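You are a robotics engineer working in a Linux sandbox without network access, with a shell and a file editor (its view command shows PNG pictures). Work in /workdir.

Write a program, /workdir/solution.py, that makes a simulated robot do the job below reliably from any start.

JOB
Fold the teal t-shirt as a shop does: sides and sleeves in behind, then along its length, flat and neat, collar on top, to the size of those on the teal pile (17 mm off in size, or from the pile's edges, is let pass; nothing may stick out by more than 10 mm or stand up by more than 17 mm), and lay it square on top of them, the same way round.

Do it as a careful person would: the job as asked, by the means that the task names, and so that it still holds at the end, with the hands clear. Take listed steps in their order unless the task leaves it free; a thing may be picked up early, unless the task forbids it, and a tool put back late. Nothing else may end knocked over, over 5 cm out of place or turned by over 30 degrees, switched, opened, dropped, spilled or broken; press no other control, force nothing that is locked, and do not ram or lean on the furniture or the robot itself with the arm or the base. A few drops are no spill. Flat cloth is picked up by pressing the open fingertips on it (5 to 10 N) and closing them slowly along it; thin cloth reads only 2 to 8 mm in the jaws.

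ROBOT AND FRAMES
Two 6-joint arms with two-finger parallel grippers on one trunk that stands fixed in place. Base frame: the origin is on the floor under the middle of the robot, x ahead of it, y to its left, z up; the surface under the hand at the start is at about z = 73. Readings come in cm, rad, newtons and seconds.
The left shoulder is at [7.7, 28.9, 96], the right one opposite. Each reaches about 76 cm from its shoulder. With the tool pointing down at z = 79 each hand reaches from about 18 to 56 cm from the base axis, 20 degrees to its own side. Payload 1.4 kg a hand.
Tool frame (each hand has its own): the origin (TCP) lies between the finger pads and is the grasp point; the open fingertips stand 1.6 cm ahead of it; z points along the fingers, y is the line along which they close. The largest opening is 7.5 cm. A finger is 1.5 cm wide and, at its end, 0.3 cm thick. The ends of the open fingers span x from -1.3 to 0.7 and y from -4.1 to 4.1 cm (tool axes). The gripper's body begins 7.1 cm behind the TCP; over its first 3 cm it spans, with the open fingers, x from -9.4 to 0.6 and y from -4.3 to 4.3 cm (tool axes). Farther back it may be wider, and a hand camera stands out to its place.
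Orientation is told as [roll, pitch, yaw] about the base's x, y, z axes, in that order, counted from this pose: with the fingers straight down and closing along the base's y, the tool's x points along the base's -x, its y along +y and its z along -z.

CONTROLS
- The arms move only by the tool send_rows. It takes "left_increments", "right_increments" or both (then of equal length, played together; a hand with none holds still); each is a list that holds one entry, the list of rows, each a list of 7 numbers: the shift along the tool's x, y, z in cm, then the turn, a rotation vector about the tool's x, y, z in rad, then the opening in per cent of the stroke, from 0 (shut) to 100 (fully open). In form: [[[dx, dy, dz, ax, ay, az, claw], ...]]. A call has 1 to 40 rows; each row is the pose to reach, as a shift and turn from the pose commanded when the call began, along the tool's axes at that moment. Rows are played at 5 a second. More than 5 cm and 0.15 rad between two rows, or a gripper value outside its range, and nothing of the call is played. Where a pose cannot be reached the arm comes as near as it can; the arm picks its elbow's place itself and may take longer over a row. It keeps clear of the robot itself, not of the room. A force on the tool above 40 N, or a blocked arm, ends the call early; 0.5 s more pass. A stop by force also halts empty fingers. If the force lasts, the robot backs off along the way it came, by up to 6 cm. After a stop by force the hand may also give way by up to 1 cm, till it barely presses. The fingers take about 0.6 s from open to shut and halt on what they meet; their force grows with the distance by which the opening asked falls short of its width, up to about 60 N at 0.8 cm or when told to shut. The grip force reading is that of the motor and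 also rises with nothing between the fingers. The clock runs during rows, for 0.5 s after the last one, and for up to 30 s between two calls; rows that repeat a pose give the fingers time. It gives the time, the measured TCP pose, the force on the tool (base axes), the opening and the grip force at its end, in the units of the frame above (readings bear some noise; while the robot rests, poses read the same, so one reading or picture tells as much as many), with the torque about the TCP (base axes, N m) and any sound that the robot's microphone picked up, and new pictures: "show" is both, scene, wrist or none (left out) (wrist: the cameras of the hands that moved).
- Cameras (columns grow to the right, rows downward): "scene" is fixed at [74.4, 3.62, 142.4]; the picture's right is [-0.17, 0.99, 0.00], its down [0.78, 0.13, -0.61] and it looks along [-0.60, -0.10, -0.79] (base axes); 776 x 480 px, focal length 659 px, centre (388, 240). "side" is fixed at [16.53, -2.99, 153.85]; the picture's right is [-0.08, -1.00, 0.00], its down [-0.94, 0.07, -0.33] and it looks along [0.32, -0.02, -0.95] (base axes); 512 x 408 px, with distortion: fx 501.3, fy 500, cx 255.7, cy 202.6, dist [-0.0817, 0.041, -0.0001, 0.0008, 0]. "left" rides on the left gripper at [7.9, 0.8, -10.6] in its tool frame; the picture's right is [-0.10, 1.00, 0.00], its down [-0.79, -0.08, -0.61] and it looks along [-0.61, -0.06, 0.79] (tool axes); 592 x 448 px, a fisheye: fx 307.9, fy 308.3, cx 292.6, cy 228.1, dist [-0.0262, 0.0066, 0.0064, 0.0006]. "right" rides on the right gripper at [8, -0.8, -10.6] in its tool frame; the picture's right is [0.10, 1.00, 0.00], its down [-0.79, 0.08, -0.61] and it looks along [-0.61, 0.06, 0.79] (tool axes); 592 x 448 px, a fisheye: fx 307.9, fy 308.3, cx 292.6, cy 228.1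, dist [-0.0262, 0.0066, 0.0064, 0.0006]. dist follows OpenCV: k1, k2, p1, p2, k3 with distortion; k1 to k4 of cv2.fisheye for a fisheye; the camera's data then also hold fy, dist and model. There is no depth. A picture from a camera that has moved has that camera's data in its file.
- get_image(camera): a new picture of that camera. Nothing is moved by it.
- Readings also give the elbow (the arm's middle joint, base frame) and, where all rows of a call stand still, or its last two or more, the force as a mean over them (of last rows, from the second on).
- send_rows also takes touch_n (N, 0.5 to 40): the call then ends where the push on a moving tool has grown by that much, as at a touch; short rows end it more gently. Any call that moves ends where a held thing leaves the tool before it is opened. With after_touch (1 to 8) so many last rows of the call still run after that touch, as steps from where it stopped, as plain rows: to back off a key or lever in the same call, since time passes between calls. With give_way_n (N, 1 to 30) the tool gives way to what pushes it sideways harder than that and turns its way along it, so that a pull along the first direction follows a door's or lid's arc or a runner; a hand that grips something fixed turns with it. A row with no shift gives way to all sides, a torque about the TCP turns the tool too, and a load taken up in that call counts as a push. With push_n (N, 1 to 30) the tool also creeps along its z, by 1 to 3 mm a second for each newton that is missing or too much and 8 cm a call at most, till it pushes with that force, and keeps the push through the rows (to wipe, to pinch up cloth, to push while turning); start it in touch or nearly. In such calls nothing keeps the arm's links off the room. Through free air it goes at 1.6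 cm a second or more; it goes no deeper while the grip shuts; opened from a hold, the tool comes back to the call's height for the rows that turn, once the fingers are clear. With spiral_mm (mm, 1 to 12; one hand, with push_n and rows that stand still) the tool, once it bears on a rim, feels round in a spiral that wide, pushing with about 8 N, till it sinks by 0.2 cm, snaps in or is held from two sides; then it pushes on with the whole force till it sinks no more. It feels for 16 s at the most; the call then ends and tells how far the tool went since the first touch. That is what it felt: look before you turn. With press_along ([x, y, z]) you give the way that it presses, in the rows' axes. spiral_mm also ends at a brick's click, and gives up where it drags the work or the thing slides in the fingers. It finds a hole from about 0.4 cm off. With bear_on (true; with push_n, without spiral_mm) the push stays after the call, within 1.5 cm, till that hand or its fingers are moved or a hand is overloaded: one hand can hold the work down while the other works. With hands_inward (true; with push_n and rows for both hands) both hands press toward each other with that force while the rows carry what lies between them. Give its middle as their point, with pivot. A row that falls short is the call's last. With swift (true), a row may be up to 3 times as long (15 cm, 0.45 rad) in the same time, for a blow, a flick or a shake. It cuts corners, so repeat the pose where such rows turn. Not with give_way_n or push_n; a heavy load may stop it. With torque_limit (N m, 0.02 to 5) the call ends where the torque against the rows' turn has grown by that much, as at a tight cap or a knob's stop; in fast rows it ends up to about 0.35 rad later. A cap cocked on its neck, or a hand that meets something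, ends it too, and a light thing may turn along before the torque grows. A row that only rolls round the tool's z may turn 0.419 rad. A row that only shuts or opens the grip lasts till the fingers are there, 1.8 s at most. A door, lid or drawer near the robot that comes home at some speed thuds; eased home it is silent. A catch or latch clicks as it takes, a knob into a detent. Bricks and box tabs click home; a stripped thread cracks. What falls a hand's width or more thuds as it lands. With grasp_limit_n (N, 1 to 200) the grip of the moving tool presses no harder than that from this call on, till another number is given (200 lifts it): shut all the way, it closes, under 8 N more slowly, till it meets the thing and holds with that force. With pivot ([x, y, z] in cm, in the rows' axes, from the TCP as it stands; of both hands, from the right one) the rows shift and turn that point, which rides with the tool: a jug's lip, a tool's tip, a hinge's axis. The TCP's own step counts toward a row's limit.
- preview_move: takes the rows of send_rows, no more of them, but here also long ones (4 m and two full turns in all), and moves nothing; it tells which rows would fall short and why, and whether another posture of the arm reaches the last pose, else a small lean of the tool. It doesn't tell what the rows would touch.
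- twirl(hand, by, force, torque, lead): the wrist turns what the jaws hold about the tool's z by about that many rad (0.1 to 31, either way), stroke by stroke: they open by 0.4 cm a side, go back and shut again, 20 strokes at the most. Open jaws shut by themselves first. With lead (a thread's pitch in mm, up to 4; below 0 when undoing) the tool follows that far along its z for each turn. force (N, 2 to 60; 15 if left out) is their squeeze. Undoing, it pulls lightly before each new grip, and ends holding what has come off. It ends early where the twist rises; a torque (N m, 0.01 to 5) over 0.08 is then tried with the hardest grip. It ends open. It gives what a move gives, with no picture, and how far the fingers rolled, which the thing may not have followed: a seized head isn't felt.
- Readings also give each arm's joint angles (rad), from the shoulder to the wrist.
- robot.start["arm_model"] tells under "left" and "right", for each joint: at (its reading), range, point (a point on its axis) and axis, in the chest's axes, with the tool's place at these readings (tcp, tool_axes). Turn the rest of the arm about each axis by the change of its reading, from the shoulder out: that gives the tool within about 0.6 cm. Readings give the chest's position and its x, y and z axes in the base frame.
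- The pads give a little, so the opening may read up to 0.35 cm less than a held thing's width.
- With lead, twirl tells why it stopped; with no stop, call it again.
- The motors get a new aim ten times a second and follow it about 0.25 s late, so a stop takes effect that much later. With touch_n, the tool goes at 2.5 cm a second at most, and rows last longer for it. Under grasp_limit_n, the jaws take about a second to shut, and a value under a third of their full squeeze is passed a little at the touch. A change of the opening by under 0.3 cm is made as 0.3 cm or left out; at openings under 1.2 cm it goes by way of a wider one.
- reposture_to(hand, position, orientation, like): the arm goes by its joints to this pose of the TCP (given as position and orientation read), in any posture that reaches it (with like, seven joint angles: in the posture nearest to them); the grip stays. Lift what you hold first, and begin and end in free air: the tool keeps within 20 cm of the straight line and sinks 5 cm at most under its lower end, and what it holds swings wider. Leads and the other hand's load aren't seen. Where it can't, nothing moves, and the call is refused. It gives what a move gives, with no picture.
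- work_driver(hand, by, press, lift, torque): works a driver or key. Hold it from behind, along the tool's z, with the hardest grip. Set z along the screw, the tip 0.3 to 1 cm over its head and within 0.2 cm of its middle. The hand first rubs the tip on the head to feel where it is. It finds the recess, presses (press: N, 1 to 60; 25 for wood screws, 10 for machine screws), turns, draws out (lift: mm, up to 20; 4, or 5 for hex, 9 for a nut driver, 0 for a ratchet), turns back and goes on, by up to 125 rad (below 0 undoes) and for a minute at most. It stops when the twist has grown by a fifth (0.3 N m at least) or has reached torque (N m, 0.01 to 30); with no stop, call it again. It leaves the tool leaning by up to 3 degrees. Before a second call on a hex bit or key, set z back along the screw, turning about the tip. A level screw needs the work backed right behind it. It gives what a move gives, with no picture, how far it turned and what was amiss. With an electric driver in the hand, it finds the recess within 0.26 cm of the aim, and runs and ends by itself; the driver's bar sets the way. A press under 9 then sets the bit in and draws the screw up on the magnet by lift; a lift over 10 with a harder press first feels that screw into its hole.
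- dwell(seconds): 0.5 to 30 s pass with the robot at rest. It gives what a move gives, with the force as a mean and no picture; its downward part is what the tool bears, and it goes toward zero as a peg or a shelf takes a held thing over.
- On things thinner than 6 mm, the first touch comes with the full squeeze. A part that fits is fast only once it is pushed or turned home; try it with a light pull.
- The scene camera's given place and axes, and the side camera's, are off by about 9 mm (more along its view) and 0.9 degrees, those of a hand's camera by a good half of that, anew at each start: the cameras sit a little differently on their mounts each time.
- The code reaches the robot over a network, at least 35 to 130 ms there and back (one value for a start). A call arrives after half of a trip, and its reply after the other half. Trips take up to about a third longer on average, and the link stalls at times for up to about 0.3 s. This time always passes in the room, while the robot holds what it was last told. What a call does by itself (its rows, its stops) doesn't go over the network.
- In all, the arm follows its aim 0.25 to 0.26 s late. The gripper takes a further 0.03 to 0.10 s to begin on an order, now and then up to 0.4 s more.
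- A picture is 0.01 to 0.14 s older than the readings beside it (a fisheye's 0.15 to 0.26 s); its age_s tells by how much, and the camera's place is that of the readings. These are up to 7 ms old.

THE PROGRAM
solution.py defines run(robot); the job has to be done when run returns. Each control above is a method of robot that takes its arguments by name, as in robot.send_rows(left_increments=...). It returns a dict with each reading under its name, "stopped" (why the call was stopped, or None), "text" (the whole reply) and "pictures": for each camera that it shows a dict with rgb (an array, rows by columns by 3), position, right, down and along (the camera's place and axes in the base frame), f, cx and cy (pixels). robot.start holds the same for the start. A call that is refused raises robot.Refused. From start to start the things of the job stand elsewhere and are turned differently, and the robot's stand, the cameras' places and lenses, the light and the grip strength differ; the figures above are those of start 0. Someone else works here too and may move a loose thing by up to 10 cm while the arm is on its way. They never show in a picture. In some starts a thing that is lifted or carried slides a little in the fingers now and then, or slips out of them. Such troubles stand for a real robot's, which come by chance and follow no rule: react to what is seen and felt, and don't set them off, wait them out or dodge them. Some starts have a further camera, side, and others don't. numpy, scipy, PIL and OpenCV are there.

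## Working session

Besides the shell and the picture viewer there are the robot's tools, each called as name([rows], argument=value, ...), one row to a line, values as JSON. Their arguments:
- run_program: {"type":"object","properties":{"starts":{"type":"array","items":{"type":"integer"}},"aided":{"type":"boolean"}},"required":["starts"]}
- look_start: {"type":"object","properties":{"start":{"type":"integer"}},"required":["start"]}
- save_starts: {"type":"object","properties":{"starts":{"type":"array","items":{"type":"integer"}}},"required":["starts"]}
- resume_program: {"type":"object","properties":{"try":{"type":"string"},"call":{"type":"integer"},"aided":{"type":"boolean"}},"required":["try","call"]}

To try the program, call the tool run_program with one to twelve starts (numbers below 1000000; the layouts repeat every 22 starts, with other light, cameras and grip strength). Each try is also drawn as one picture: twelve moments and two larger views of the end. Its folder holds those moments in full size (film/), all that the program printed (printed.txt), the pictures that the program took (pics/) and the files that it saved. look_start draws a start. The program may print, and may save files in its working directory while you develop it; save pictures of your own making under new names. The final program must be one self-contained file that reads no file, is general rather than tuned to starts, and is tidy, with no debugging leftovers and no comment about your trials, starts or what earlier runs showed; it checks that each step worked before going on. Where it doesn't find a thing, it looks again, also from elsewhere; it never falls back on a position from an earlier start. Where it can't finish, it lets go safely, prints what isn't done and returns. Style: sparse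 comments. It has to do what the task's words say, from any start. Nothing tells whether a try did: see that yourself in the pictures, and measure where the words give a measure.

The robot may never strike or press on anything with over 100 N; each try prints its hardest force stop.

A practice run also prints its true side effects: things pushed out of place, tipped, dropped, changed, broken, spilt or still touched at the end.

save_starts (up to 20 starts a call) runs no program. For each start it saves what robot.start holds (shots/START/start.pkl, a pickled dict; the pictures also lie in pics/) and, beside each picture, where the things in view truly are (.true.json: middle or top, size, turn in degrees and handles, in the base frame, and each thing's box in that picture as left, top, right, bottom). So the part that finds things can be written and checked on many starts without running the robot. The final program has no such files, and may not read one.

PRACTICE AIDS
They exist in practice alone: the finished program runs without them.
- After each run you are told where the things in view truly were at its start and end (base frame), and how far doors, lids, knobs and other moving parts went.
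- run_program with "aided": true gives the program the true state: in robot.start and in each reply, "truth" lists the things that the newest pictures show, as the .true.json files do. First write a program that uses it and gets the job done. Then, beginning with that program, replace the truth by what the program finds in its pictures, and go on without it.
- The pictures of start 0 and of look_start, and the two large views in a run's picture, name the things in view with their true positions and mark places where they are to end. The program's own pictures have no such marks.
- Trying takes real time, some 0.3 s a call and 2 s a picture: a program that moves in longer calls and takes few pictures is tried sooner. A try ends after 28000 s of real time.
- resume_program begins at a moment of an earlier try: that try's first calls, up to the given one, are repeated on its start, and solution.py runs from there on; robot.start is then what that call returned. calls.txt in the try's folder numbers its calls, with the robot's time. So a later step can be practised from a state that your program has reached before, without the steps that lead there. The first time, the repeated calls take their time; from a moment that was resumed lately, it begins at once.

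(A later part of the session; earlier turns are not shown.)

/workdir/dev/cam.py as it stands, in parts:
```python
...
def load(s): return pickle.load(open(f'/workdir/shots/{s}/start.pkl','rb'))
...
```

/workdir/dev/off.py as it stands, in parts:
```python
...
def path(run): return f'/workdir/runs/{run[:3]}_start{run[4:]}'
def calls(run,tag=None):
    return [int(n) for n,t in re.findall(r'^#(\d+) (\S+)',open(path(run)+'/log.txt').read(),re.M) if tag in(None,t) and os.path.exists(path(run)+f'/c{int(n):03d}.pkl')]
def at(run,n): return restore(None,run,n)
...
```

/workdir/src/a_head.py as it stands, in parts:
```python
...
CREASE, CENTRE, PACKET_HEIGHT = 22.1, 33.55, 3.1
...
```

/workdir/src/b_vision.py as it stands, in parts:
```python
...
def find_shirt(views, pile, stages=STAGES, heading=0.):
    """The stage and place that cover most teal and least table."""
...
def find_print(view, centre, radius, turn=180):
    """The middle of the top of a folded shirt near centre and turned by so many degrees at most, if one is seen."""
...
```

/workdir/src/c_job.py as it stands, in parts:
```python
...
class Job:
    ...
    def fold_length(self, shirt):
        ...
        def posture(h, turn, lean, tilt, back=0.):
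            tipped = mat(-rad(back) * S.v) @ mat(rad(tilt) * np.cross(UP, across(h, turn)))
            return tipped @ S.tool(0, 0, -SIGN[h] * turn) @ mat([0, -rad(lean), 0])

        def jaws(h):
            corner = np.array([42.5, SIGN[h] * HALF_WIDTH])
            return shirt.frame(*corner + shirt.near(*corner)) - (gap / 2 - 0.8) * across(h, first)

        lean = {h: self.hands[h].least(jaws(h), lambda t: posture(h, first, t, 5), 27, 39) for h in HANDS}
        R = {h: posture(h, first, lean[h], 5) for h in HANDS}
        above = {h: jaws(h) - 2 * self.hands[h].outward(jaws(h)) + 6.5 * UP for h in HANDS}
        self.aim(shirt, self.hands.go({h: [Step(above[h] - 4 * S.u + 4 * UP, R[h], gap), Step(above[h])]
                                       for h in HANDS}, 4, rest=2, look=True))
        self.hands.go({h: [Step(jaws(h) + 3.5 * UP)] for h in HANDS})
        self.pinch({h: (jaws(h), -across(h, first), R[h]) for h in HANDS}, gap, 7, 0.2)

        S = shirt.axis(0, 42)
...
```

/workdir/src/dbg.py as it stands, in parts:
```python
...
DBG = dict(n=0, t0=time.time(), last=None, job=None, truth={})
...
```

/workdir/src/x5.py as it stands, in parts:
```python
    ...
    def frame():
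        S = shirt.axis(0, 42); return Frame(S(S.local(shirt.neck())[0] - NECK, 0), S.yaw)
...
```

```bash
cd /workdir; cat src/b_vision.py; cat src/x6.py; cat src/dbg.py; cat mk.sh
```

```text
def pixels(picture, points):
    """Where points given in a fisheye camera's own axes lie in its picture."""
    x, y, z = np.moveaxis(points, -1, 0)
    r = np.hypot(x, y) + 1e-9
    angle = np.minimum(np.arctan2(r, z), 1.5)
    scale = angle * np.polyval(np.r_[picture['dist'][3::-1], 1], angle ** 2) / r
    return np.stack([picture['cx'] + picture['f'] * x * scale, picture['cy'] + picture['fy'] * y * scale], -1)


def peak(score):
    """Column, row and height of the highest inner point of an array, between the cells."""
    row, col = np.add(np.unravel_index(score[1:-1, 1:-1].argmax(), np.subtract(score.shape, 2)), 1)

    def between(a, b, c):
        return np.clip((a - c) / (2 * (a - 2 * b + c) - 1e-9), -1, 1)

    return (col + between(*score[row, col - 1:col + 2]), row + between(*score[row - 1:row + 2, col]),
            score[row, col])


def fingertip(rgb, near, side, reach=26):
    corners = np.array([(-2, 1.5), (0, 0), (2.5, 0.5), (6.5, 16), (8, 50), (-33, 50), (-26, 38)])
    wedge = np.zeros((256, 240), np.uint8)
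    cv2.fillPoly(wedge, [((corners * [side, 1] + [30.5, 14.5]) * 4 - 0.5).round().astype(np.int32)], 255)
    wedge = cv2.resize(wedge, (60, 64), interpolation=cv2.INTER_AREA).astype(np.float32)
    wedge = cv2.GaussianBlur(wedge, (0, 0), 0.8)[4:44, 8:52]
    x, y = near.round().astype(int)
    dark = -np.log(rgb[y - 10 - reach:y + 30 + reach, x - 22 - reach:x + 22 + reach, 1].astype(np.float32) + 8)
    col, row, score = peak(cv2.matchTemplate(dark, wedge, cv2.TM_CCOEFF_NORMED))
    return np.array([x + col - reach, y + row - reach]) if score > 0.7 else None


class View:
    """A hand camera's picture, sorted by colour, with the pose of the hand that took it."""

    def __init__(self, picture, arm):
        self.picture, self.arm, self.q = picture, arm, arm.q.copy()
        self.tip, self.R = arm.pose()
        self.lens, self.moved, self.agreement = arm.lens, np.zeros(6), 0.
        red, green, blue = np.moveaxis(cv2.GaussianBlur(picture['rgb'].astype(np.float32), (0, 0), 0.8) + 3, -1, 0)
        tint, cool = np.log(green / red), np.log(blue / green)
        top = ground((20, 76), (-46, 66), TABLE, 0.7)
        t, c, g = (self.on(image, top) for image in (tint, cool, green))
        top = (t - c > 0.1) & (c < -0.06) & (c > -0.45) & (t > -0.2) & (t < 0.25) & (g > 35)
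        t, c, g = (np.median(x[top]) for x in (t, c, g)) if top.any() else (0.05, -0.2, 120)
        self.tint, cool, self.red = tint - t, cool - c, np.log(red)
        self.teal = (self.tint > 0.19) & (cool > 0.03) & (green > 18)
        self.table = (np.abs(self.tint) < 0.1) & (np.abs(cool) < 0.085) & (green > 22)
        self.lit = self.table & (green > 0.4 * g)
        self.print = (self.tint < 0.19) & (cool > 0.06) & (red > 0.7 * g)

    @property
    def eye(self):
        return self.tip + self.R @ self.lens

    def project(self, points):
        return pixels(self.picture, (points - self.eye) @ self.R @ self.arm.lens_axes)

    def sample(self, image, at, order=1):
        return map_coordinates(image.astype(np.float32), [at[..., 1], at[..., 0]], order=order, cval=0)

    def on(self, image, points):
        return self.sample(image, self.project(points))

    def move(self, step):
        self.tip, self.R, self.moved = self.tip + step[:3], mat(step[3:]) @ self.R, self.moved + step


class Shape:
    """Corners in a frame, each free to give a little, and the points between them that a camera can see."""

    def __init__(self, frame, nominal, give, mix):
        self.frame, self.nominal, self.give, self.mix = frame, nominal, give, mix
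        self.offset = np.zeros_like(nominal)

    @property
    def corners(self):
        return self.nominal + self.offset

    def move(self, step):
        self.frame = Frame(self.frame.o + [step[0], step[1], 0], self.frame.yaw + step[2])
        self.offset = self.offset + step[3:].reshape(2, -1).T

    def fit(self, views, reaches, doubt=(0.4, 1.5)):
        """Adjust the shape and the hands' poses (in doubt by so many cm and degrees) to what the views show."""
        size = 3 + self.offset.size
        spread = np.r_[10., 10., 0.3, self.give.T.ravel(), np.tile(np.repeat([doubt[0], rad(doubt[1])], 3), len(views))]
        for reach in reaches:
            matches = [self.match(view, reach) for view in views]
            for _ in range(3):
                normal = np.diag(spread ** -2.)
                pull = np.concatenate([np.zeros(3), self.offset.T.ravel()] + [v.moved for v in views]) / spread ** 2
                for i, (view, (index, seen, across)) in enumerate(zip(views, matches)):
                    points = self.points(view)[index]
                    miss, *nudged = (((view.project(points + d) - seen) * across).sum(1)
                                     for d in np.vstack([np.zeros(3), 0.01 * np.eye(3)]))
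                    slope = (np.stack(nudged, 1) - miss[:, None]) / 0.01
                    J = np.zeros((len(index), len(spread)))
                    J[:, :size] = np.c_[slope[:, :2], np.cross(points - self.frame.o, slope)[:, 2],
                                        (slope @ self.frame.u)[:, None] * self.mix[index],
                                        (slope @ self.frame.v)[:, None] * self.mix[index]]
                    J[:, size + 6 * i:size + 6 * i + 6] = -np.c_[slope, np.cross(points - view.tip, slope)]
                    weight = 1 / ((reach / 6 + 0.3) ** 2 + 0.06 ** 2 * (slope ** 2).sum(1) + miss ** 2)
                    normal += J.T @ (weight[:, None] * J)
                    pull += J.T @ (weight * miss)
                step = -np.linalg.solve(normal, pull)
                self.move(step[:size])
                for view, part in zip(views, step[size:].reshape(-1, 6)):
                    view.move(part)
        for view in views:
            view.agreement = self.agreement(view)
        return self


class Outline(Shape):
    """The shirt's outline at one of the STAGES."""

    def __init__(self, stage, frame):
        left, right = STAGES[stage]
        table = np.array(left + [(u, -v, *rest) for u, v, *rest in right[-2:0:-1]])
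        self.stage, count, mix, self.side = stage, len(table), [], []
        for i in range(count):
            parts = max(1, round(np.linalg.norm(table[(i + 1) % count, :2] - table[i, :2])))
            for k in (np.arange(parts) + 0.5) / parts:
                mix.append((1 - k) * np.eye(count)[i] + k * np.eye(count)[(i + 1) % count])
                self.side.append(i)
        super().__init__(frame, table[:, :2], table[:, 2:4], np.array(mix))
        self.radius = (self.mix @ table[:, 4])[:, None]
        self.used = np.ones(len(mix), bool)

    def normals(self):
        along = (np.roll(self.corners, -1, 0) - self.corners)[self.side]
        along /= np.linalg.norm(along, axis=1)[:, None]
        return np.outer(along[:, 0], self.frame.v) - np.outer(along[:, 1], self.frame.u)

    def points(self, view):
        """Where the lines of sight graze the rounded edge."""
        out = self.normals()
        core = self.frame(*(self.mix @ self.corners).T) + self.radius * (UP - out)
        across, down = ((core - view.eye) * out).sum(1)[:, None], (core - view.eye)[:, 2:]
        return core + self.radius * (across * UP - down * out) / np.hypot(across, down)

    def across(self, view):
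        points, out = self.points(view), self.normals()
        at = view.project(points)
        along = view.project(points + 0.1 * np.cross(out, UP)) - at
        across = np.c_[along[:, 1], -along[:, 0]] / (np.linalg.norm(along, axis=1)[:, None] + 1e-9)
        return at, across * np.sign(((view.project(points + 0.1 * out) - at) * across).sum(1))[:, None]

    def match(self, view, reach):
        """The nearest steps from teal to table, across the outline."""
        at, across = self.across(view)
        s = np.arange(-reach - 4., reach + 5.)
        line = at[:, None] + s[None, :, None] * across[:, None]
        tint, teal, table = view.sample(view.tint, line), *(view.sample(m, line, 0) > 0 for m in (view.teal, view.table))
        edge = teal[:, 1:-7] & teal[:, 2:-6] & teal[:, 4:-4] & ~teal[:, 5:-3] & table[:, 7:-1] & table[:, 8:]
        index = np.flatnonzero(edge.any(1) & self.used)
        k = np.where(edge[index], np.abs(s[4:-4]), np.inf).argmin(1) + 4
        near = tint[index[:, None], k[:, None] + np.arange(-3, 5)]
        inside, outside = near[:, :2].mean(1)[:, None], near[:, 6:].mean(1)[:, None]
        offset = s[k] - 1.5 + np.clip((near[:, 2:6] - outside) / (inside - outside + 1e-6), 0, 1).sum(1)
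        return index, at[index] + offset[:, None] * across[index], across[index]

    def agreement(self, view):
        """The share of the outline in sight that lies on an edge."""
        at, across = self.across(view)
        clear = self.used.copy()
        for s in (-12, -6, 6, 12):
            clear &= view.sample(view.teal | view.lit, at + s * across, 0) > 0
        return clear[self.match(view, 6)[0]].sum() / (clear.sum() + 3)

    def edge(self, u, sign):
        """How far to one side the outline lies at u, below the sleeves."""
        corners = self.corners[(self.nominal[:, 1] * sign > 9) & (self.nominal[:, 1] * sign < 17)]
        corners = corners[corners[:, 0].argsort()]
        return sign * np.interp(u, *corners.T)

    def axis(self, near, far):
        """The frame midway between the sides, from u = near to far."""
        u = np.linspace(near, far, 7)
        slope, v = np.polyfit(u, (self.edge(u, 1) - self.edge(u, -1)) / 2, 1)
        return Frame(self.frame(0, v), self.frame.yaw + np.arctan(slope))

    def middle(self):
        """The frame at the middle of the folded shirt."""
        axis = self.axis(CREASE, 42)
        return axis.at((self.end(axis, 0) + axis.local(self.neck())[0] + CENTRE + HALF_LENGTH - NECK) / 2, 0)

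    def end(self, frame, v):
        """Where the near end lies along a frame, at v."""
        corners = frame.local(self.frame(*self.corners[self.nominal[:, 0] == self.nominal[0, 0]].T))
        corners = corners[corners[:, 1].argsort()]
        return np.interp(v, corners[:, 1], corners[:, 0])

    def neck(self):
        return self.frame(*self.offset[self.nominal[:, 0] >= NECK].mean(0) + [NECK, 0])

    def near(self, u, v):
        """How far the outline has given next to a point."""
        return (self.mix @ self.offset)[np.linalg.norm(self.mix @ self.nominal - [u, v], axis=1).argmin()]


class Print(Shape):
    """The dots on a folded shirt."""

    def __init__(self, frame, give=0.03):
        super().__init__(frame, DOTS, np.full(DOTS.shape, give), np.eye(len(DOTS)))

    def points(self, view):
        return self.frame(*self.corners.T, -DOT_DEPTHS)

    def match(self, view, reach, cell=0.1):
        half = round(1.25 * DOT_RADIUS / cell)
        r = np.hypot(*np.mgrid[-half:half + 1, -half:half + 1]) * cell
        disc = cv2.GaussianBlur((r < DOT_RADIUS).astype(np.float32), (0, 0), 1.5)
        span = half + round(min(1.6, 0.4 + reach / 10) / cell)
        v, u = np.meshgrid(*[np.arange(-span, span + 1) * cell] * 2)
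        index, seen = [], []
        for i, dot in enumerate(self.points(view)):
            patch = Frame(dot, self.frame.yaw)
            at = view.project(patch(u, v))
            col, row, score = peak(cv2.matchTemplate(view.sample(view.red, at), disc, cv2.TM_CCOEFF_NORMED))
            around = np.s_[round(row):round(row) + 2 * half + 1, round(col):round(col) + 2 * half + 1]
            if score > 0.7 and view.sample(view.teal | view.print, at[around]).mean() > 0.85:
                index += [i, i]
                seen += [view.project(patch((row + half - span) * cell, (col + half - span) * cell))] * 2
        return np.array(index, int), np.reshape(seen, (-1, 2)), np.tile(np.eye(2), (len(index) // 2, 1))

    def agreement(self, view):
        return len(self.match(view, 2)[0]) / DOTS.size


def polygon(corners, yaw, half, cell):
    """A mask with x down and y across whose middle cell is the origin of the corners."""
    mask = np.zeros((2 * half + 1, 2 * half + 1), np.uint8)
    at = Frame(np.zeros(3), yaw)(*np.transpose(corners))[:, 1::-1] / cell + half
    cv2.fillPoly(mask, [(at * 16).round().astype(np.int32)], 255, cv2.LINE_AA, 4)
    return mask.astype(np.float32) / 255


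def ground(xs, ys, z, cell):
    x, y = np.meshgrid(np.arange(*xs, cell), np.arange(*ys, cell), indexing='ij')
    return np.dstack([x, y, np.full(x.shape, z)])


def cloth_map(views, grid, pile):
    """1 where the views show teal and -1 where they show the table, leaving out the pile."""
    teal, table = (sum(v.on(getattr(v, name), grid) for v in views) for name in ('teal', 'lit'))
    apart = (np.abs(pile.local(grid)) > [HALF_LENGTH + 3, HALF_WIDTH + 3]).any(-1)
    return ((teal - table) / np.maximum(teal + table, 1) * apart).astype(np.float32)


def find_shirt(views, pile, stages=STAGES, heading=0.):
    """The stage and place that cover most teal and least table."""
    grid = ground((5, 95), (-55, 60), TABLE + 0.5, 1.)
    cloth, best = cloth_map(views, grid, pile), (200, None)
    for stage in stages:
        corners = Outline(stage, None).nominal - [MIDDLE, 0]
        for yaw in heading + rad(np.arange(-48, 49, 3)):
            score = cv2.filter2D(cloth, -1, polygon(corners, yaw, 31, 1.), borderType=cv2.BORDER_CONSTANT)
            at = np.unravel_index(score.argmax(), score.shape)
            if score[at] > best[0]:
                best = score[at], stage, Frame(Frame(grid[at], yaw)(-MIDDLE, 0, -0.5), yaw)
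    return best[1] and Outline(*best[1:])


def misfit(shirt, views, pile):
    """The area of cloth outside the outline and of bare table inside it."""
    local = ground((-12, 58), (-35, 35), 0., 0.5)
    cloth = cloth_map(views, shirt.frame(local[..., 0], local[..., 1], 0.5), pile)
    inside = polygon(shirt.corners - [23, 0], 0., 70, 0.5)[:-1, :-1] > 0.5
    outside, inside = (~binary_dilation(m, iterations=4) for m in (inside, ~inside))
    return 0.25 * ((cloth[outside] > 0.9).sum() + (cloth[inside] < -0.9).sum())


def find_print(view, centre, radius, turn=180):
    """The middle of the top of a folded shirt near centre and turned by so many degrees at most, if one is seen."""
    cell, span = 0.5, np.array([-1, 1]) * (radius + 15)
    grid = ground(centre[0] + span, centre[1] + span, centre[2] - DOT_DEPTHS.mean(), cell)
    within = np.linalg.norm(grid - centre, axis=-1) < radius
    teal, table, dots = (view.on(m, grid) for m in (view.teal, view.table, view.print))
    ring = DOT_RADIUS * np.array([(np.cos(a), np.sin(a)) for a in np.arange(12) * np.pi / 6])
    box = np.array([(1, 1), (1, -1), (-1, -1), (-1, 1)]) * [HALF_LENGTH - 1, HALF_WIDTH - 1]
    best = (1.0, None)
    for yaw in rad(np.arange(-turn, turn, 3)):
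        spots = sum(polygon(dot + ring, yaw, 30, cell) for dot in DOTS)
        plain = polygon(box, yaw, 30, cell) - spots
        score = within * sum(cv2.filter2D(image, -1, mask / mask.sum(), borderType=cv2.BORDER_CONSTANT)
                             for image, mask in ((dots - teal, spots), (teal - table - dots, plain)))
        at = np.unravel_index(score.argmax(), score.shape)
        if score[at] > best[0]:
            best = score[at], Frame(grid[at] + DOT_DEPTHS.mean() * UP, yaw)
    return best[1]


def find_packet(views, centre, radius):
    """The folded shirt near centre, whichever way round its print shows it to lie."""
    for view in views:
        frame = find_print(view, centre + PACKET_HEIGHT * UP, radius)
        if frame:
            return Outline('packet', frame.at(-CENTRE, 0, -PACKET_HEIGHT))




def snap(J, hands=('left', 'right')):
    return J.hands.go({h: [Step(), Step()] for h in hands}, look=True)
def report(J, tag):
    F = J.placed(J.packet); log('PLACED', tag, J.pile.local(F.o), np.degrees(F.yaw - J.pile.yaw).round(1)); rel(); return F
def pat(J, F):
    arm = J.hands['left']; arm.errors = J.pile_errors
    R = arm.leaning(F(5, 8), lambda t: F.tool(-t), 0); path = []
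    J.hands.go({'left': [Step(F(4, 7.3, 7), R, 0.)]}, 4)
    for g, us in ((1, (4, -0.5, -5, -9.3)), (-1, (-9.3, -5, -0.5, 4))):
        for u in us:
            path += [Step(F(u, g * 7.3, z), R, 0., push) for z, push in ((5, 0), (3, 0), (1.2, 0), (1., 4), (1., 4), (3, 0), (5, 0))]
        path += [Step(F(u, v, 5.5), R, 0.) for v in (4, 0, -4) if g > 0]
    J.hands.play({'left': path})
def pull(J, F, u, shift):
    arm, gap = J.hands['left'], 4.; arm.errors = J.pile_errors
    jaws = F(u, HALF_WIDTH + 0.3 - gap / 2); R = arm.leaning(jaws, lambda t: F.tool(-t, 9))
    J.hands.go({'left': [Step(jaws + 8 * UP, R, gap), Step(jaws + 5 * UP)]}, 4)
    J.pinch({'left': (jaws, -F.v, R)}, gap, 7, 0.2, 1.)
    J.hands.go({'left': [Step(arm.goal.tip + 0.5 * shift + 0.7 * UP), Step(arm.goal.tip + shift + 0.4 * UP)]}, 1, holding=['left'])
    tip = arm.goal.tip + 3 * F.v
    J.hands.go({'left': [Step(gap=2.5), Step(), Step(tip + 2.2 * UP), Step(tip - 3 * F.v + 9 * UP)]}, 1.5)
def experiment(robot):
    k = START // 22
    TUNE.update([dict(last=130, land=2.4, sweep=4.), dict(last=130, land=3., sweep=4.5, spread=1.1), dict(first=52, last=105, land=2.4, sweep=4.)][k % 3])
    TUNE.update(balance=[9.1, 8.6, 9.6][k // 3 % 3], high=[8.5, 7.5][k % 2], look=True); log(TUNE)
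    J = Job(robot); J.do(); F = J.final; log('PLACED tow', J.pile.local(F.o), np.degrees(F.yaw - J.pile.yaw).round(1)); rel()
    J.hover(J.pile, [(-4, -8, 13)])
    test = k % 4
    if test == 0: J.hands['left'].errors = J.pile_errors; J.slide(F, F.at(0, 0, 0, -rad(20) * np.sign(F.yaw - J.pile.yaw))); F = report(J, 'spin20')
    if test == 1: J.hands['left'].errors = J.pile_errors; J.slide(F, F.at(0, 2.5)); F = report(J, 'slide 0,2.5')
    if test == 2: pull(J, F, -7, 2.5 * F.v); F = report(J, 'pull -7 2.5')
    if test == 3: pull(J, F, 3, 2.5 * F.v); F = report(J, 'pull 3 2.5')
    pat(J, F); report(J, 'pat')


# ---- development hooks ----
import os, sys, time, pickle, traceback, copy
np.set_printoptions(precision=2, suppress=True, linewidth=200)
START = int(os.getcwd().split('start')[-1].split('_')[0]) if 'start' in os.getcwd() else 0
DBG = dict(n=0, t0=time.time(), last=None, job=None, truth={})
def log(*a):
    with open('log.txt', 'a') as f: print(*a, file=f)
def _truth(name='teal t-shirt'): return DBG['truth'].get(name)
def _caller():
    f = sys._getframe(2)
    while f and f.f_code.co_name in ('send', 'play', 'go', '_send', '_fit', '<dictcomp>', '<listcomp>'): f = f.f_back
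    return f.f_code.co_name
def _note(r):
    for t in sorted(r.get('truth') or [], key=lambda t: t['centre'][2]):
        if t['name'] == 'teal t-shirt' or t['centre'][2] > 75.5: DBG['truth'][t['name']] = t
_send0 = Hands.send
def _send(self, paths, options):
    if options.get('show') and DBG.get('both'): options = dict(options, show='both')
    r = _send0(self, paths, options); DBG['n'] += 1; DBG['last'] = r; tag = _caller(); _note(r)
    log(f"#{DBG['n']} {tag} t={r['t']:.1f} real={time.time()-DBG['t0']:.0f} {r['stopped'] or ''}", ' '.join(l[:10] + l[55:] for l in r['text'].split('\n') if 'out of reach' in l))
    for h in paths:
        A = self[h]; p, R = A.pose()
        log('   ', h[0], p, 'err', p - A.goal.tip, np.degrees(vec(R @ A.goal.R.T)).round(1), 'F', r[h + '_contact_force'], 'w', r[h + '_width'], 'g', r[h + '_grip_force'])
    for t in r.get('truth') or []:
        if t['name'] == 'teal t-shirt' and r.get('pictures'): log('    T', t.get('own_corners'), t.get('neck'), 'top', t.get('top_z'))
    J = DBG['job']
    if r.get('pictures') and J:
        pickle.dump(dict(r=dict(r), arms={h: {**A.__dict__, 'goal': tuple(A.goal)} for h, A in self.arms.items()}, tag=tag, hands=list(paths),
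                         home=J.home_errors, pile=J.pile and (J.pile.o, J.pile.yaw), pile_errors=getattr(J, 'pile_errors', None), truth=DBG['truth']), open(f"c{DBG['n']:03d}.pkl", 'wb'))
    return r
Hands.send = _send
_fit0 = Shape.fit
def _fit(self, views, *a):
    t0 = time.process_time(); _fit0(self, views, *a); F = self.frame
    log('  FIT', _caller(), getattr(self, 'stage', 'print'), F.o, np.degrees(F.yaw).round(1), f'cpu {time.process_time()-t0:.2f}')
    for v in views: log('      view', v.moved[:3], np.degrees(v.moved[3:]).round(1), 'agree', round(v.agreement, 2))
    if isinstance(self, Outline):
        log('      du', self.offset[:, 0].round(1)); log('      dv', self.offset[:, 1].round(1)); t = _truth()
        if t: log('      neck err', (self.neck() - t['neck'])[:2], 'corners', [F.local(np.array(c)).round(1).tolist() for c in t['own_corners']])
    else:
        t = _truth('folded teal t-shirt')
        if t: log('      pile true in fit', F.local(np.array(t['centre'])), round((t['yaw'] + 90 - np.degrees(F.yaw) + 180) % 360 - 180, 1))
    return self
Shape.fit = _fit
_misfit0 = misfit
def misfit(*a):
    m = _misfit0(*a); log('      misfit', m); return m
def rel():
    t, p = _truth(), _truth('folded teal t-shirt')
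    if not (t and p): return
    Q = Frame((*p['centre'][:2], 77.2), rad(p['yaw'] + 90)); f = lambda x: ((np.array(x) - Q.o) @ np.c_[Q.u, Q.v, UP]).round(1).tolist()
    log('REL centre', f(t['centre']), 'corners', f(t['corners']), 'neck', f(t['neck']), 'hem', f(t['own_corners'][:2]), 'top', round(t['top_z'] - 77.2, 1))
_rec0 = Job.recover
def _rec(self): log('SETBACK', repr(sys.exc_info()[1])); _rec0(self)
Job.recover = _rec
_init0 = Job.__init__
def _init(self, robot): _init0(self, robot); DBG['job'] = self; _note(robot.start)
Job.__init__ = _init
def restore(robot, run, n):
    d = pickle.load(open(f'/workdir/runs/{run[:3]}_start{run[4:]}/c{int(n):03d}.pkl', 'rb')); J = Job.__new__(Job); H = J.hands = Hands.__new__(Hands); H.robot = robot; H.arms = {}
    for h in HANDS:
        A = H.arms[h] = Arm.__new__(Arm); A.__dict__.update(d['arms'][h]); A.goal = Step(*A.goal)
    J.home_errors, J.pile, J.pile_errors = d['home'], d['pile'] and Frame(*d['pile']), d['pile_errors']
    J.views = [View(d['r']['pictures'][h], H[h]) for h in d['hands']]; DBG.update(n=int(n), job=J, last=d['r'], truth=d['truth']); return J
_run0 = run
def run(robot):
    try: globals().get('experiment', _run0)(robot)
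    except Exception: log(traceback.format_exc()); print('error')
#!/bin/bash
cd /workdir/src; cat a_head.py b_vision.py c_job.py dbg.py "$@" > ../solution.py
```

```bash
cd /workdir; cat dev/mock2.py; cat dev/off.py; cat dev/pp.py; cat dev/seq.py; cat dev/t13.py; cat dev/t14.py; ls runs | tail -15
```

```text
import sys,os,pickle,importlib,numpy as np
sys.path[:0]=['/workdir','/workdir/dev']
from cam import load,truth
import solution as S
import col
from g1 import C,BOX
class Mock:
    class Refused(Exception): pass
    def __init__(s,n):
        s.start=load(n%22); t,p=truth(n%22); s.start['truth']=[t]+p; s.A={h:S.Arm(h,s.start) for h in S.HANDS}; s.r=dict(s.start); s.r.pop('truth'); s.r['text']=''
        oc=np.array(t['own_corners']); d=np.array(t['neck'])-oc[:2].mean(0); s.F=S.Frame((*oc[:2].mean(0)[:2],73),np.arctan2(d[1],d[0])); s.stage='flat'; s.P=S.Frame((*p[0]['centre'][:2],77.2),S.rad(p[0]['yaw']+90))
    def send_rows(s,swift=False,show=None,**k):
        L={h:[] for h in S.HANDS}; r=dict(s.r); r['stopped']=None; worst=0; el=9
        for h,A in s.A.items():
            if h+'_increments' not in k: continue
            rows=np.array(k[h+'_increments'][0]); assert len(rows)<=40 and rows[:,6].min()>=0 and rows[:,6].max()<=100
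            full=np.vstack([np.zeros(7),rows]); m=3 if swift else 1
            assert np.linalg.norm(np.diff(full[:,:3],axis=0),axis=1).max()<=5*m
            assert max(np.linalg.norm(S.vec(S.mat(x[3:6]).T@S.mat(y[3:6]))) for x,y in zip(full,full[1:]))<=0.15*m
            p0,R0=A.chain(A.aim)[:2]; p0=p0-R0@S.TIP
            for x in rows:
                R=R0@S.mat(x[3:6]); A.aim=A.solve(p0+R0@x[:3]+R@S.TIP,R,A.aim)[0]; L[h].append(col.links(h,A.aim)); el=min(el,A.aim[2])
                d=A.aim-S.SAG-A.q; A.q=A.q+np.sign(d)*np.maximum(abs(d)-S.FRICTION,0)
            p,R=A.chain(A.q)[:2]
            if p[2]<73.1: A.q=A.solve(np.r_[p[:2],73.1],R,A.q)[0]
            q=np.zeros(7); q[S.JOINTS]=A.q; r[h+'_joint angles']=list(q); r[h+'_width']=max(0.3,rows[-1,6]*0.075); n=len(rows)
        L={h:np.array(L[h] or [col.links(h,A.aim)]) for h,A in s.A.items()}; G=col.gap(L['left'],L['right'],C); S.log(f"gap {G.min():.1f} at {G.argmin()}/{len(G)} stand {min(col.stand(l,C,BOX).min() for l in L.values()):.1f}"+(' swift' if swift else '')+f' elbow {np.degrees(el):.0f}')
        r['t']=r['t']+n*0.2+0.6; s.r=r; return r
if __name__=='__main__':
  for n in map(int,sys.argv[2:]):
    d=f'/tmp/mock/x_start{n}'; os.makedirs(d,exist_ok=True); os.chdir(d); importlib.reload(S)
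    if os.path.exists('log.txt'): os.remove('log.txt')
    M=Mock(n)
    class V:
        def __init__(s,p,arm): s.arm=arm; s.agreement=1; s.moved=np.zeros(6)
    S.View=V; S.Shape.fit=lambda s,*a:s; S.misfit=lambda *a:0; S.Arm.adopt=lambda *a:None; S.pickle=type('p',(),dict(dump=lambda *a:None))
    S.find_shirt=lambda *a:S.Outline(M.stage,M.F); S.find_print=lambda v,c,*a:S.Frame(np.r_[M.P.o[:2],c[2]],M.P.yaw); S.find_packet=lambda *a:S.Outline('packet',M.F)
    slid=S.Frame.slid
    def wrap(name,after):
        f=getattr(S.Job,name)
        def g(s,*a,**k): r=f(s,*a,**k); after(); return r
        g.__code__=g.__code__.replace(co_name='go'); setattr(S.Job,name,g)
    def sl(s,t): M.T=slid(s,t); return M.T
    S.Frame.slid=sl
    wrap('drag',lambda:setattr(M,'F',M.T)); wrap('fold_side',lambda:setattr(M,'stage',{'flat':'half','half':'strip'}[M.stage]))
    wrap('fold_length',lambda:(setattr(M,'stage','packet'),setattr(M,'F',S.Frame((73.6,M.F.o[1],73),M.F.yaw+np.pi))))
    wrap('draw_near',lambda:setattr(M,'F',S.Frame((19.3,M.F.o[1],73),M.F.yaw)))
    wrap('slide',lambda:M.stage=='packet' and setattr(M,'F',M.P.at(-S.CENTRE,-26.5,-4.2)))
    rows0=S.Arm.rows
    def rows(s,path):
        q=s.q; w=0
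        for st in path: q,e=s.solve(st.tip,st.R,q); w=max(w,e)
        if w>0.3: S.log(f'lean {np.degrees(w/3):.0f}')
        return rows0(s,path)
    S.Arm.rows=rows
    if hasattr(S,'mock_patch'): S.mock_patch(M)
    S.run(M); T=open('log.txt').read().split('\n'); g=''; out=[]; le=''
    for l in T:
        if l.startswith('gap'): g=l
        elif l.startswith('lean'): le+=' '+l
        elif l.startswith('#'):
            w=g.split()
            if sys.argv[1]=='v' or le or float(w[1])<1.5 or float(w[5])<1 or float(w[-1])<33: out.append(l.split(' real')[0]+' '+g+le)
            le=''; last=l
        elif l and not l.startswith('    ') and not l.startswith('{') and not l.startswith('REL'): out.append(l)
    print('==',n,last.split(' real')[0]); print('\n'.join(out))
import sys,os,pickle,re,glob; sys.path[:0]=['/workdir','/workdir/dev']
os.makedirs('/tmp/t10',exist_ok=True); os.chdir('/tmp/t10')
from solution import *
import solution as SOL
SOL.log=lambda *a: None
def runs(prefix):
    return [prefix[:3]+'_'+d.split('start')[1] for d in sorted(glob.glob(f'/workdir/runs/{prefix[:3]}_start{prefix[4:] or "*"}'),key=lambda d:int(d.split('start')[1]))]
def path(run): return f'/workdir/runs/{run[:3]}_start{run[4:]}'
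def calls(run,tag=None):
    return [int(n) for n,t in re.findall(r'^#(\d+) (\S+)',open(path(run)+'/log.txt').read(),re.M) if tag in(None,t) and os.path.exists(path(run)+f'/c{int(n):03d}.pkl')]
def at(run,n): return restore(None,run,n)
def true_pile():
    p=DBG['truth']['folded teal t-shirt']; return Frame((*p['centre'][:2],77.2),rad(p['yaw']+90))
def ortho(view,F,ur,vr,z=0,k=12):
    U,V=np.meshgrid(np.arange(ur[1],ur[0],-1/k),np.arange(vr[1],vr[0],-1/k),indexing='ij'); q=view.project(F(U,V,z)).astype(np.float32)
    im=cv2.remap(view.picture['rgb'],q[...,0],q[...,1],cv2.INTER_CUBIC)[...,::-1]
    return np.clip(im*(170/np.percentile(view.picture['rgb'],90)),0,255).astype(np.uint8).copy(), (lambda u,v:(int((vr[1]-v)*k),int((ur[1]-u)*k)))
def sheet(ims,cols,name='m.png'):
    ims=list(ims)+[ims[0]*0]*(-len(ims)%cols); cv2.imwrite('/workdir/dev/'+name,np.vstack([np.hstack(ims[i:i+cols]) for i in range(0,len(ims),cols)]))
def heights(views,F,ur,vr,zs,k=6,win=4.):
    U,V=np.meshgrid(np.arange(ur[1],ur[0],-1/k),np.arange(vr[1],vr[0],-1/k),indexing='ij'); G=lambda a,s:cv2.GaussianBlur(a,(0,0),s)
    gs=[np.log(v.picture['rgb'].astype(np.float32).sum(2)+10) for v in views]; sc=[]
    for z in zs:
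        o=[]
        for v,g in zip(views,gs):
            q=v.project(F(U,V,z)).astype(np.float32); a=cv2.remap(G(g,0.7),q[...,0],q[...,1],cv2.INTER_LINEAR); a=a-G(a,2.5); o.append(a/np.sqrt(G(a*a,2.5)+2e-5))
        sc.append(sum(G(o[i]*o[j],win) for i in range(len(o)) for j in range(i))/(len(o)*(len(o)-1)/2))
    sc=np.array(sc); from scipy.ndimage import gaussian_filter1d,median_filter
    sc=gaussian_filter1d(sc,1,axis=0); return median_filter(np.array(zs)[sc.argmax(0)],5),sc.max(0)
def colour(Z,C,lo=0,hi=6):
    im=cv2.applyColorMap(np.clip((Z-lo)/(hi-lo)*255,0,255).astype(np.uint8),cv2.COLORMAP_TURBO); im[C<0.2]//=4; return im
import sys,pickle,cv2,numpy as np,glob,re
# pp.py cols width runs(013_43,...) tag[:nth]/cam,... [crop]
cols,w=int(sys.argv[1]),int(sys.argv[2]); ims=[]
for run in sys.argv[3].split(','):
  for d in sorted(glob.glob(f'/workdir/runs/{run[:3]}_start{run[4:] or "*"}'),key=lambda d:int(d.split('start')[1])):
    calls=re.findall(r'^#(\d+) (\S+)',open(d+'/log.txt').read(),re.M)
    for spec in sys.argv[4].split(','):
        spec,cams=spec.split('/'); tag,_,nth=spec.partition(':'); ns=[int(tag)] if tag.isdigit() else [int(n) for n,t in calls if t==tag and glob.glob(d+f'/c{int(n):03d}.pkl')]
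        for c in cams:
            c={'l':'left','r':'right','s':'scene','d':'side'}[c]
            try: n=ns[int(nth or -1)]; r=pickle.load(open(d+f'/c{n:03d}.pkl','rb')); i=r['r']['pictures'][c]['rgb'][...,::-1].copy()
            except Exception: ims.append(np.zeros((10,w,3),np.uint8)); continue
            i=np.clip(i*(160/np.percentile(i,90)),0,255).astype(np.uint8)
            if len(sys.argv)>5 and c in('left','right'): x0,y0,x1,y1=map(int,sys.argv[5].split(',')); i=i[y0:y1,x0:x1]
            i=cv2.resize(i,(w,int(w*i.shape[0]/i.shape[1])),interpolation=cv2.INTER_AREA if w<i.shape[1] else cv2.INTER_CUBIC)
            cv2.putText(i,f"{d.split('/')[-1].replace('start','')} #{n} {r['tag']} {c}",(4,14),0,0.45,(0,255,255),1); ims.append(i)
h=max(i.shape[0] for i in ims); out=np.zeros((h*((len(ims)+cols-1)//cols),w*cols,3),np.uint8)
for k,i in enumerate(ims): out[k//cols*h:k//cols*h+i.shape[0],k%cols*w:k%cols*w+w]=i
cv2.imwrite('/workdir/dev/m.png',out)
exec(open('/workdir/dev/off.py').read())
# seq.py runs first_nth ncols : ortho views of the successive go_home calls
ims=[]; N=int(sys.argv[2])
for run in sys.argv[1].split(','):
    ns=calls(run,'go_home')[-N:]
    for n in [None]*(N-len(ns))+ns:
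        if n is None: ims.append(None); continue
        J=at(run,n); t=DBG['truth']['teal t-shirt']; c=np.array(t['centre']); F=Frame((c[0],c[1],73),0.)
        im,f=ortho(J.views[0],F,(-25,25),(-15,15),1.5,6.5); cv2.putText(im,run+f" #{n} {t['top_z']-73:.1f}",(4,14),0,0.5,(0,255,255),1); ims.append(im)
z=next(i for i in ims if i is not None)*0
sheet([z if i is None else i for i in ims],int(sys.argv[3]))
exec(open('/workdir/dev/off.py').read())
for run in runs(sys.argv[1]):
    L=open(path(run)+'/log.txt').read().split('\n'); print(run,L[0])
    for n in calls(run,'go_home')[-int(sys.argv[2]):]:
        d=pickle.load(open(path(run)+f'/c{n:03d}.pkl','rb')); t=d['truth']['teal t-shirt']
        c=np.array(t['corners'])[:,:2]; oc=np.array(t['own_corners']); nk=np.array(t['neck'])
        print('  ',n,'size',t.get('size'),'sides',np.linalg.norm(c-np.roll(c,1,0),axis=1).round(1)[:2],'top',round(t['top_z']-73,1),'neck-hem',(nk-oc[:2].mean(0)).round(1),'centre',t['centre'],'yaw',t.get('yaw'))
print(t); print(d['truth']['folded teal t-shirt'])
exec(open('/workdir/dev/off.py').read())
for run in runs(sys.argv[1]):
    ns=calls(run); k=calls(run,'go_home')
    if not k or not calls(run,'tow'): continue
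    print(run, open(path(run)+'/log.txt').readline().strip())
    for n in ns:
        if n<k[-1]: continue
        d=pickle.load(open(path(run)+f'/c{n:03d}.pkl','rb')); t=d['truth']['teal t-shirt']; p=d['truth']['folded teal t-shirt']; Q=Frame((*p['centre'][:2],77.2),rad(p['yaw']+90))
        f=lambda x:((np.array(x)-Q.o)@np.c_[Q.u,Q.v,UP]); c=f(t['centre']); nk=f(t['neck']); hem=f(t['own_corners'][:2]); J=at(run,n); tip=f(J.hands['left'].pose()[0])
        print('  ',n,d['tag'],'c',c.round(1),'neck ang',np.degrees(np.arctan2(*(nk-c)[1::-1])).round(1),'hem ang',np.degrees(np.arctan2(*(hem.mean(0)-c)[1::-1])).round(1),'neck',nk.round(1),'tip',tip.round(1),'top',round(t['top_z']-77.2,1))
023_start43
023_start55
023_start85
024_start0
024_start100
024_start129
024_start149
024_start175
024_start184
024_start207
024_start235
024_start247
024_start25
024_start48
024_start77
```

```bash
cd /workdir; sed -i 's/lambda t: posture(h, first, t, 5), 27, 39)/lambda t: posture(h, first, t, 5), 33, 36)/' src/c_job.py; ./mk.sh x6.py; time python3 dev/mock2.py q 0 25 48 77 100 129 149 175 184 207 235 247 2>&1 | cut -c1-160
```

```text
== 0 #57 hover t=153.8
#7 pinch t=20.2 gap 2.6 at 0/7 stand 0.6 elbow 37
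#8 pinch t=22.6 gap 4.6 at 0/9 stand 0.6 elbow 40
#28 pinch t=71.2 gap 0.9 at 3/4 stand 31.3 elbow 56
#29 fold_length t=75.2 gap 0.7 at 0/17 stand 27.2 swift elbow 68
PLACED tow [0. 0.] 0.0
PLACED spin20 [0. 0.] 0.0
PLACED pat [0. 0.] 0.0
== 25 #58 hover t=157.4
#6 fold_side t=19.4 gap 1.3 at 15/18 stand 1.3 swift elbow 37
#7 pinch t=21.2 gap 2.1 at 0/6 stand 0.7 elbow 40
#8 pinch t=23.6 gap 3.8 at 0/9 stand 0.7 elbow 43
#9 pinch t=25.0 gap 0.9 at 3/4 stand 1.6 elbow 42
#28 pinch t=72.2 gap 0.9 at 3/4 stand 31.1 elbow 54
#29 fold_length t=76.2 gap 0.7 at 0/17 stand 27.3 swift elbow 67
PLACED tow [ 0. -0.] 0.0
PLACED slide 0,2.5 [ 0. -0.] 0.0
PLACED pat [ 0. -0.] 0.0
== 48 #64 hover t=172.6
#9 fold_side t=27.6 gap 1.0 at 15/18 stand 1.3 swift elbow 35
#10 pinch t=29.4 gap 1.8 at 0/6 stand 0.7 elbow 38
#11 pinch t=31.8 gap 3.5 at 0/9 stand 0.7 elbow 41
#12 pinch t=33.2 gap 0.6 at 3/4 stand 1.6 elbow 41
#34 fold_length t=90.0 gap 7.3 at 0/10 stand 0.8 elbow 137
#39 survey t=101.8 gap 51.5 at 2/3 stand 15.5 swift elbow 44 lean 7
PLACED tow [0. 0.] 0.0
PLACED pull -7 2.5 [0. 0.] 0.0
#62 pat t=166.2 gap 51.8 at 38/40 stand -0.4 swift elbow 51
PLACED pat [0. 0.] 0.0
== 77 #61 hover t=162.6
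#7 pinch t=19.6 gap 2.3 at 0/7 stand 0.8 elbow 37
#8 pinch t=22.0 gap 4.3 at 0/9 stand 0.8 elbow 40
#28 pinch t=70.4 gap 0.9 at 3/4 stand 31.1 elbow 55
#29 fold_length t=74.4 gap 0.7 at 0/17 stand 27.2 swift elbow 68
#36 survey t=91.8 gap 49.8 at 2/3 stand 21.9 swift elbow 48 lean 7
#38 slide t=106.0 gap 15.8 at 0/40 stand 12.6 swift elbow 24
#39 slide t=107.2 gap 43.8 at 0/3 stand 17.4 elbow 24
#40 slide t=108.4 gap 41.8 at 2/3 stand 17.4 swift elbow 24
#41 hover t=111.4 gap 35.4 at 5/12 stand 17.4 swift elbow 31
PLACED tow [0. 0.] 0.0
#56 pull t=144.0 gap 51.7 at 10/11 stand 17.4 elbow 26
PLACED pull 3 2.5 [0. 0.] 0.0
PLACED pat [0. 0.] 0.0
== 100 #58 hover t=157.2
#14 pinch t=38.6 gap 2.8 at 0/7 stand 0.6 elbow 40
#15 pinch t=41.0 gap 4.9 at 0/9 stand 0.5 elbow 43
#28 pinch t=71.0 gap 0.9 at 3/4 stand 31.5 elbow 56
#29 fold_length t=75.0 gap 0.7 at 0/17 stand 27.4 swift elbow 68
#36 survey t=92.4 gap 50.0 at 2/3 stand 21.9 swift elbow 51 lean 8
#37 slide t=98.0 gap 11.3 at 22/25 stand 13.4 elbow 59 lean 6
#38 slide t=106.6 gap 14.2 at 0/40 stand 13.0 swift elbow 24
#39 slide t=107.8 gap 44.8 at 0/3 stand 17.4 elbow 24
#40 slide t=109.0 gap 43.2 at 2/3 stand 17.4 elbow 25
#41 hover t=112.0 gap 35.1 at 6/12 stand 17.4 swift elbow 32
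PLACED tow [0. 0.] 0.0
#51 slide t=135.2 gap 51.1 at 0/6 stand 17.4 elbow 32
PLACED spin20 [0. 0.] 0.0
PLACED pat [0. 0.] 0.0
== 129 #58 hover t=157.8
#31 fold_length t=81.0 gap 7.3 at 0/10 stand 0.9 elbow 137
PLACED tow [0. 0.] 0.0
PLACED slide 0,2.5 [0. 0.] 0.0
PLACED pat [0. 0.] 0.0
== 149 #60 hover t=161.4
#14 pinch t=39.2 gap 2.6 at 0/7 stand 0.7 elbow 38
#15 pinch t=41.6 gap 4.7 at 0/9 stand 0.7 elbow 42
#28 pinch t=71.8 gap 0.9 at 3/4 stand 31.4 elbow 56
#29 fold_length t=75.8 gap 0.7 at 0/17 stand 27.3 swift elbow 68
PLACED tow [0. 0.] 0.0
#55 pull t=143.0 gap 52.1 at 10/11 stand 11.7 swift elbow 24 lean 41
PLACED pull -7 2.5 [0. 0.] 0.0
#58 pat t=155.0 gap 51.8 at 38/40 stand 0.9 swift elbow 45
PLACED pat [0. 0.] 0.0
== 175 #60 hover t=159.2
#7 pinch t=19.8 gap 2.5 at 0/7 stand 0.7 elbow 38
#8 pinch t=22.2 gap 4.6 at 0/9 stand 0.7 elbow 42
#28 pinch t=70.6 gap 0.9 at 3/4 stand 31.4 elbow 56
#29 fold_length t=74.6 gap 0.7 at 0/17 stand 27.4 swift elbow 68
PLACED tow [0. 0.] 0.0
#50 pull t=131.2 gap 51.2 at 0/6 stand 17.4 swift elbow 26
#55 pull t=140.8 gap 51.6 at 10/11 stand 17.4 elbow 24
PLACED pull 3 2.5 [0. 0.] 0.0
PLACED pat [0. 0.] 0.0
== 184 #58 hover t=156.6
#7 pinch t=21.2 gap 2.8 at 0/7 stand 0.8 elbow 40
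#8 pinch t=23.6 gap 4.8 at 0/9 stand 0.8 elbow 44
PLACED tow [0. 0.] 0.0
PLACED spin20 [0. 0.] 0.0
PLACED pat [0. 0.] 0.0
== 207 #58 hover t=157.0
#14 pinch t=39.2 gap 2.7 at 0/7 stand 0.8 elbow 40
#15 pinch t=41.6 gap 4.8 at 0/9 stand 0.8 elbow 43
#28 pinch t=71.8 gap 0.9 at 3/4 stand 31.5 elbow 55
#29 fold_length t=75.8 gap 0.7 at 0/17 stand 27.3 swift elbow 67
PLACED tow [0. 0.] 0.0
PLACED slide 0,2.5 [0. 0.] 0.0
PLACED pat [0. 0.] 0.0
== 235 #61 hover t=162.8
#28 pinch t=71.4 gap 0.9 at 3/4 stand 31.5 elbow 56
#29 fold_length t=75.4 gap 0.7 at 0/17 stand 27.4 swift elbow 68
PLACED tow [0. 0.] 0.0
PLACED pull -7 2.5 [0. 0.] 0.0
PLACED pat [0. 0.] 0.0
== 247 #60 hover t=159.4
PLACED tow [0. 0.] 0.0
#50 pull t=131.2 gap 51.1 at 0/7 stand 17.4 elbow 25
#55 pull t=141.0 gap 51.6 at 10/11 stand 17.4 elbow 24
PLACED pull 3 2.5 [0. 0.] 0.0
PLACED pat [0. 0.] 0.0
real	0m51.669s
user	0m50.972s
sys	0m0.348s
```

```bash
cd /workdir; grep -E '^#' runs/024_start0/log.txt | tail -32 | cut -c1-60; ls runs/024_start0/*.pkl | tr '\n' ' '
cat > dev/t16.py <<'E'
exec(open('/workdir/dev/off.py').read())
import time
run='024_0'
for n in calls(run):
    if n<33: continue
    J=at(run,n); t=DBG['truth']['teal t-shirt']; c=np.array(t['centre']); tag=pickle.load(open(path(run)+f'/c{n:03d}.pkl','rb'))['tag']
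    base=73 if c[2]<77 else 77.2
    for v in J.views:
        t0=time.time(); f=find_print(v,np.r_[c[:2],base+PACKET_HEIGHT],8)
        print(n,tag,c.round(1),f and (f.o.round(1),np.degrees(f.yaw).round(0)),round(time.time()-t0,1))
    if tag=='go_home':
        s=find_shirt(J.views,J.pile); print('   ',s.stage,s.frame(CENTRE,0),np.degrees(s.frame.yaw))
E
python3 dev/t16.py
```

```text
#32 snap t=99.5 real=545  
#33 fold_back t=102.2 real=601  
#34 fold_back t=104.1 real=630  
#35 fold_back t=106.2 real=660  
#36 fold_back t=107.8 real=683  
#37 fold_back t=110.2 real=708  
#38 go_home t=115.0 real=718  
#39 slide1 t=120.2 real=727  
#40 slide1 t=127.5 real=820  
#41 slide1 t=128.6 real=837  
#42 tow t=131.2 real=841  
#43 hover t=133.6 real=845  
#44 hover t=135.4 real=849  
#45 tow t=136.8 real=851  
#46 pinch t=139.3 real=875  
#47 pinch t=141.8 real=906  
#48 pinch t=143.4 real=925  
#49 snap t=144.3 real=944  
#50 tow t=146.7 real=974  
#51 tow t=148.3 real=997  
#52 tow t=149.9 real=1017  
#53 tow t=151.7 real=1038  
#54 tow t=154.8 real=1054  
#55 hover t=156.5 real=1057  
#56 hover t=158.3 real=1059  
#57 hover t=160.4 real=1062  
#58 snap t=161.4 real=1064  
#59 slide1 t=163.0 real=1065  
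#60 slide1 t=165.6 real=1080  
#61 slide1 t=166.7 real=1087  
#62 hover t=168.5 real=1091  
#63 snap t=169.5 real=1093  
runs/024_start0/c001.pkl runs/024_start0/c002.pkl runs/024_start0/c003.pkl runs/024_start0/c004.pkl runs/024_start0/c006.pkl runs/024_start0/c009.pkl runs/024_start0/c010.pkl runs/024_start0/c016.pkl runs/024_start0/c017.pkl runs/024_start0/c023.pkl runs/024_start0/c027.pkl runs/024_start0/c028.pkl runs/024_start0/c032.pkl runs/024_start0/c033.pkl runs/024_start0/c034.pkl runs/024_start0/c035.pkl runs/024_start0/c036.pkl runs/024_start0/c038.pkl runs/024_start0/c043.pkl runs/024_start0/c044.pkl runs/024_start0/c049.pkl runs/024_start0/c050.pkl runs/024_start0/c051.pkl runs/024_start0/c052.pkl runs/024_start0/c053.pkl runs/024_start0/c055.pkl runs/024_start0/c056.pkl runs/024_start0/c057.pkl runs/024_start0/c058.pkl runs/024_start0/c062.pkl runs/024_start0/c063.pkl 33 fold_back [52.2 -1.7 76.5] None 0.3
33 fold_back [52.2 -1.7 76.5] None 0.3
34 fold_back [48.4 -2.  76.8] None 0.3
34 fold_back [48.4 -2.  76.8] None 0.3
35 fold_back [44.8 -1.9 75.5] None 0.3
35 fold_back [44.8 -1.9 75.5] None 0.3
36 fold_back [41.9 -1.7 74.5] None 0.3
36 fold_back [41.9 -1.7 74.5] None 0.3
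38 go_home [41.9 -1.8 74.4] (array([41.4, -1.3, 76.1]), np.float64(177.0)) 0.3
38 go_home [41.9 -1.8 74.4] (array([41.9, -1.3, 76.1]), np.float64(-177.0)) 0.3
    packet [42.05 -2.   73.  ] 0.0
43 hover [33.8 12.5 74.3] (array([32.8, 10.5, 76.1]), np.float64(-45.0)) 0.3
44 hover [33.8 12.5 74.3] (array([33.3, 11. , 76.1]), np.float64(-42.0)) 0.3
49 snap [33.7 12.3 74.3] None 0.3
49 snap [33.7 12.3 74.3] (array([34.2, 12.3, 76.1]), np.float64(-45.0)) 0.3
50 tow [37.6 18.9 76.6] None 0.3
50 tow [37.6 18.9 76.6] None 0.3
51 tow [40.  24.6 76.9] None 0.3
51 tow [40.  24.6 76.9] None 0.3
52 tow [41.4 29.2 77.7] None 0.3
52 tow [41.4 29.2 77.7] None 0.3
53 tow [43.8 35.1 78.5] None 0.3
53 tow [43.8 35.1 78.5] None 0.3
55 hover [43.8 35.1 78.4] (array([44.3, 34.6, 80.3]), np.float64(-9.0)) 0.3
56 hover [43.8 35.1 78.4] None 0.3
57 hover [43.8 35.1 78.4] (array([43.8, 34.1, 80.3]), np.float64(-9.0)) 0.3
58 snap [43.8 35.1 78.4] (array([44.8, 37.1, 80.3]), np.float64(-9.0)) 0.3
62 hover [43.8 35.2 78.4] None 0.3
63 snap [43.8 35.2 78.4] (array([44.8, 34.2, 80.3]), np.float64(-9.0)) 0.3
```

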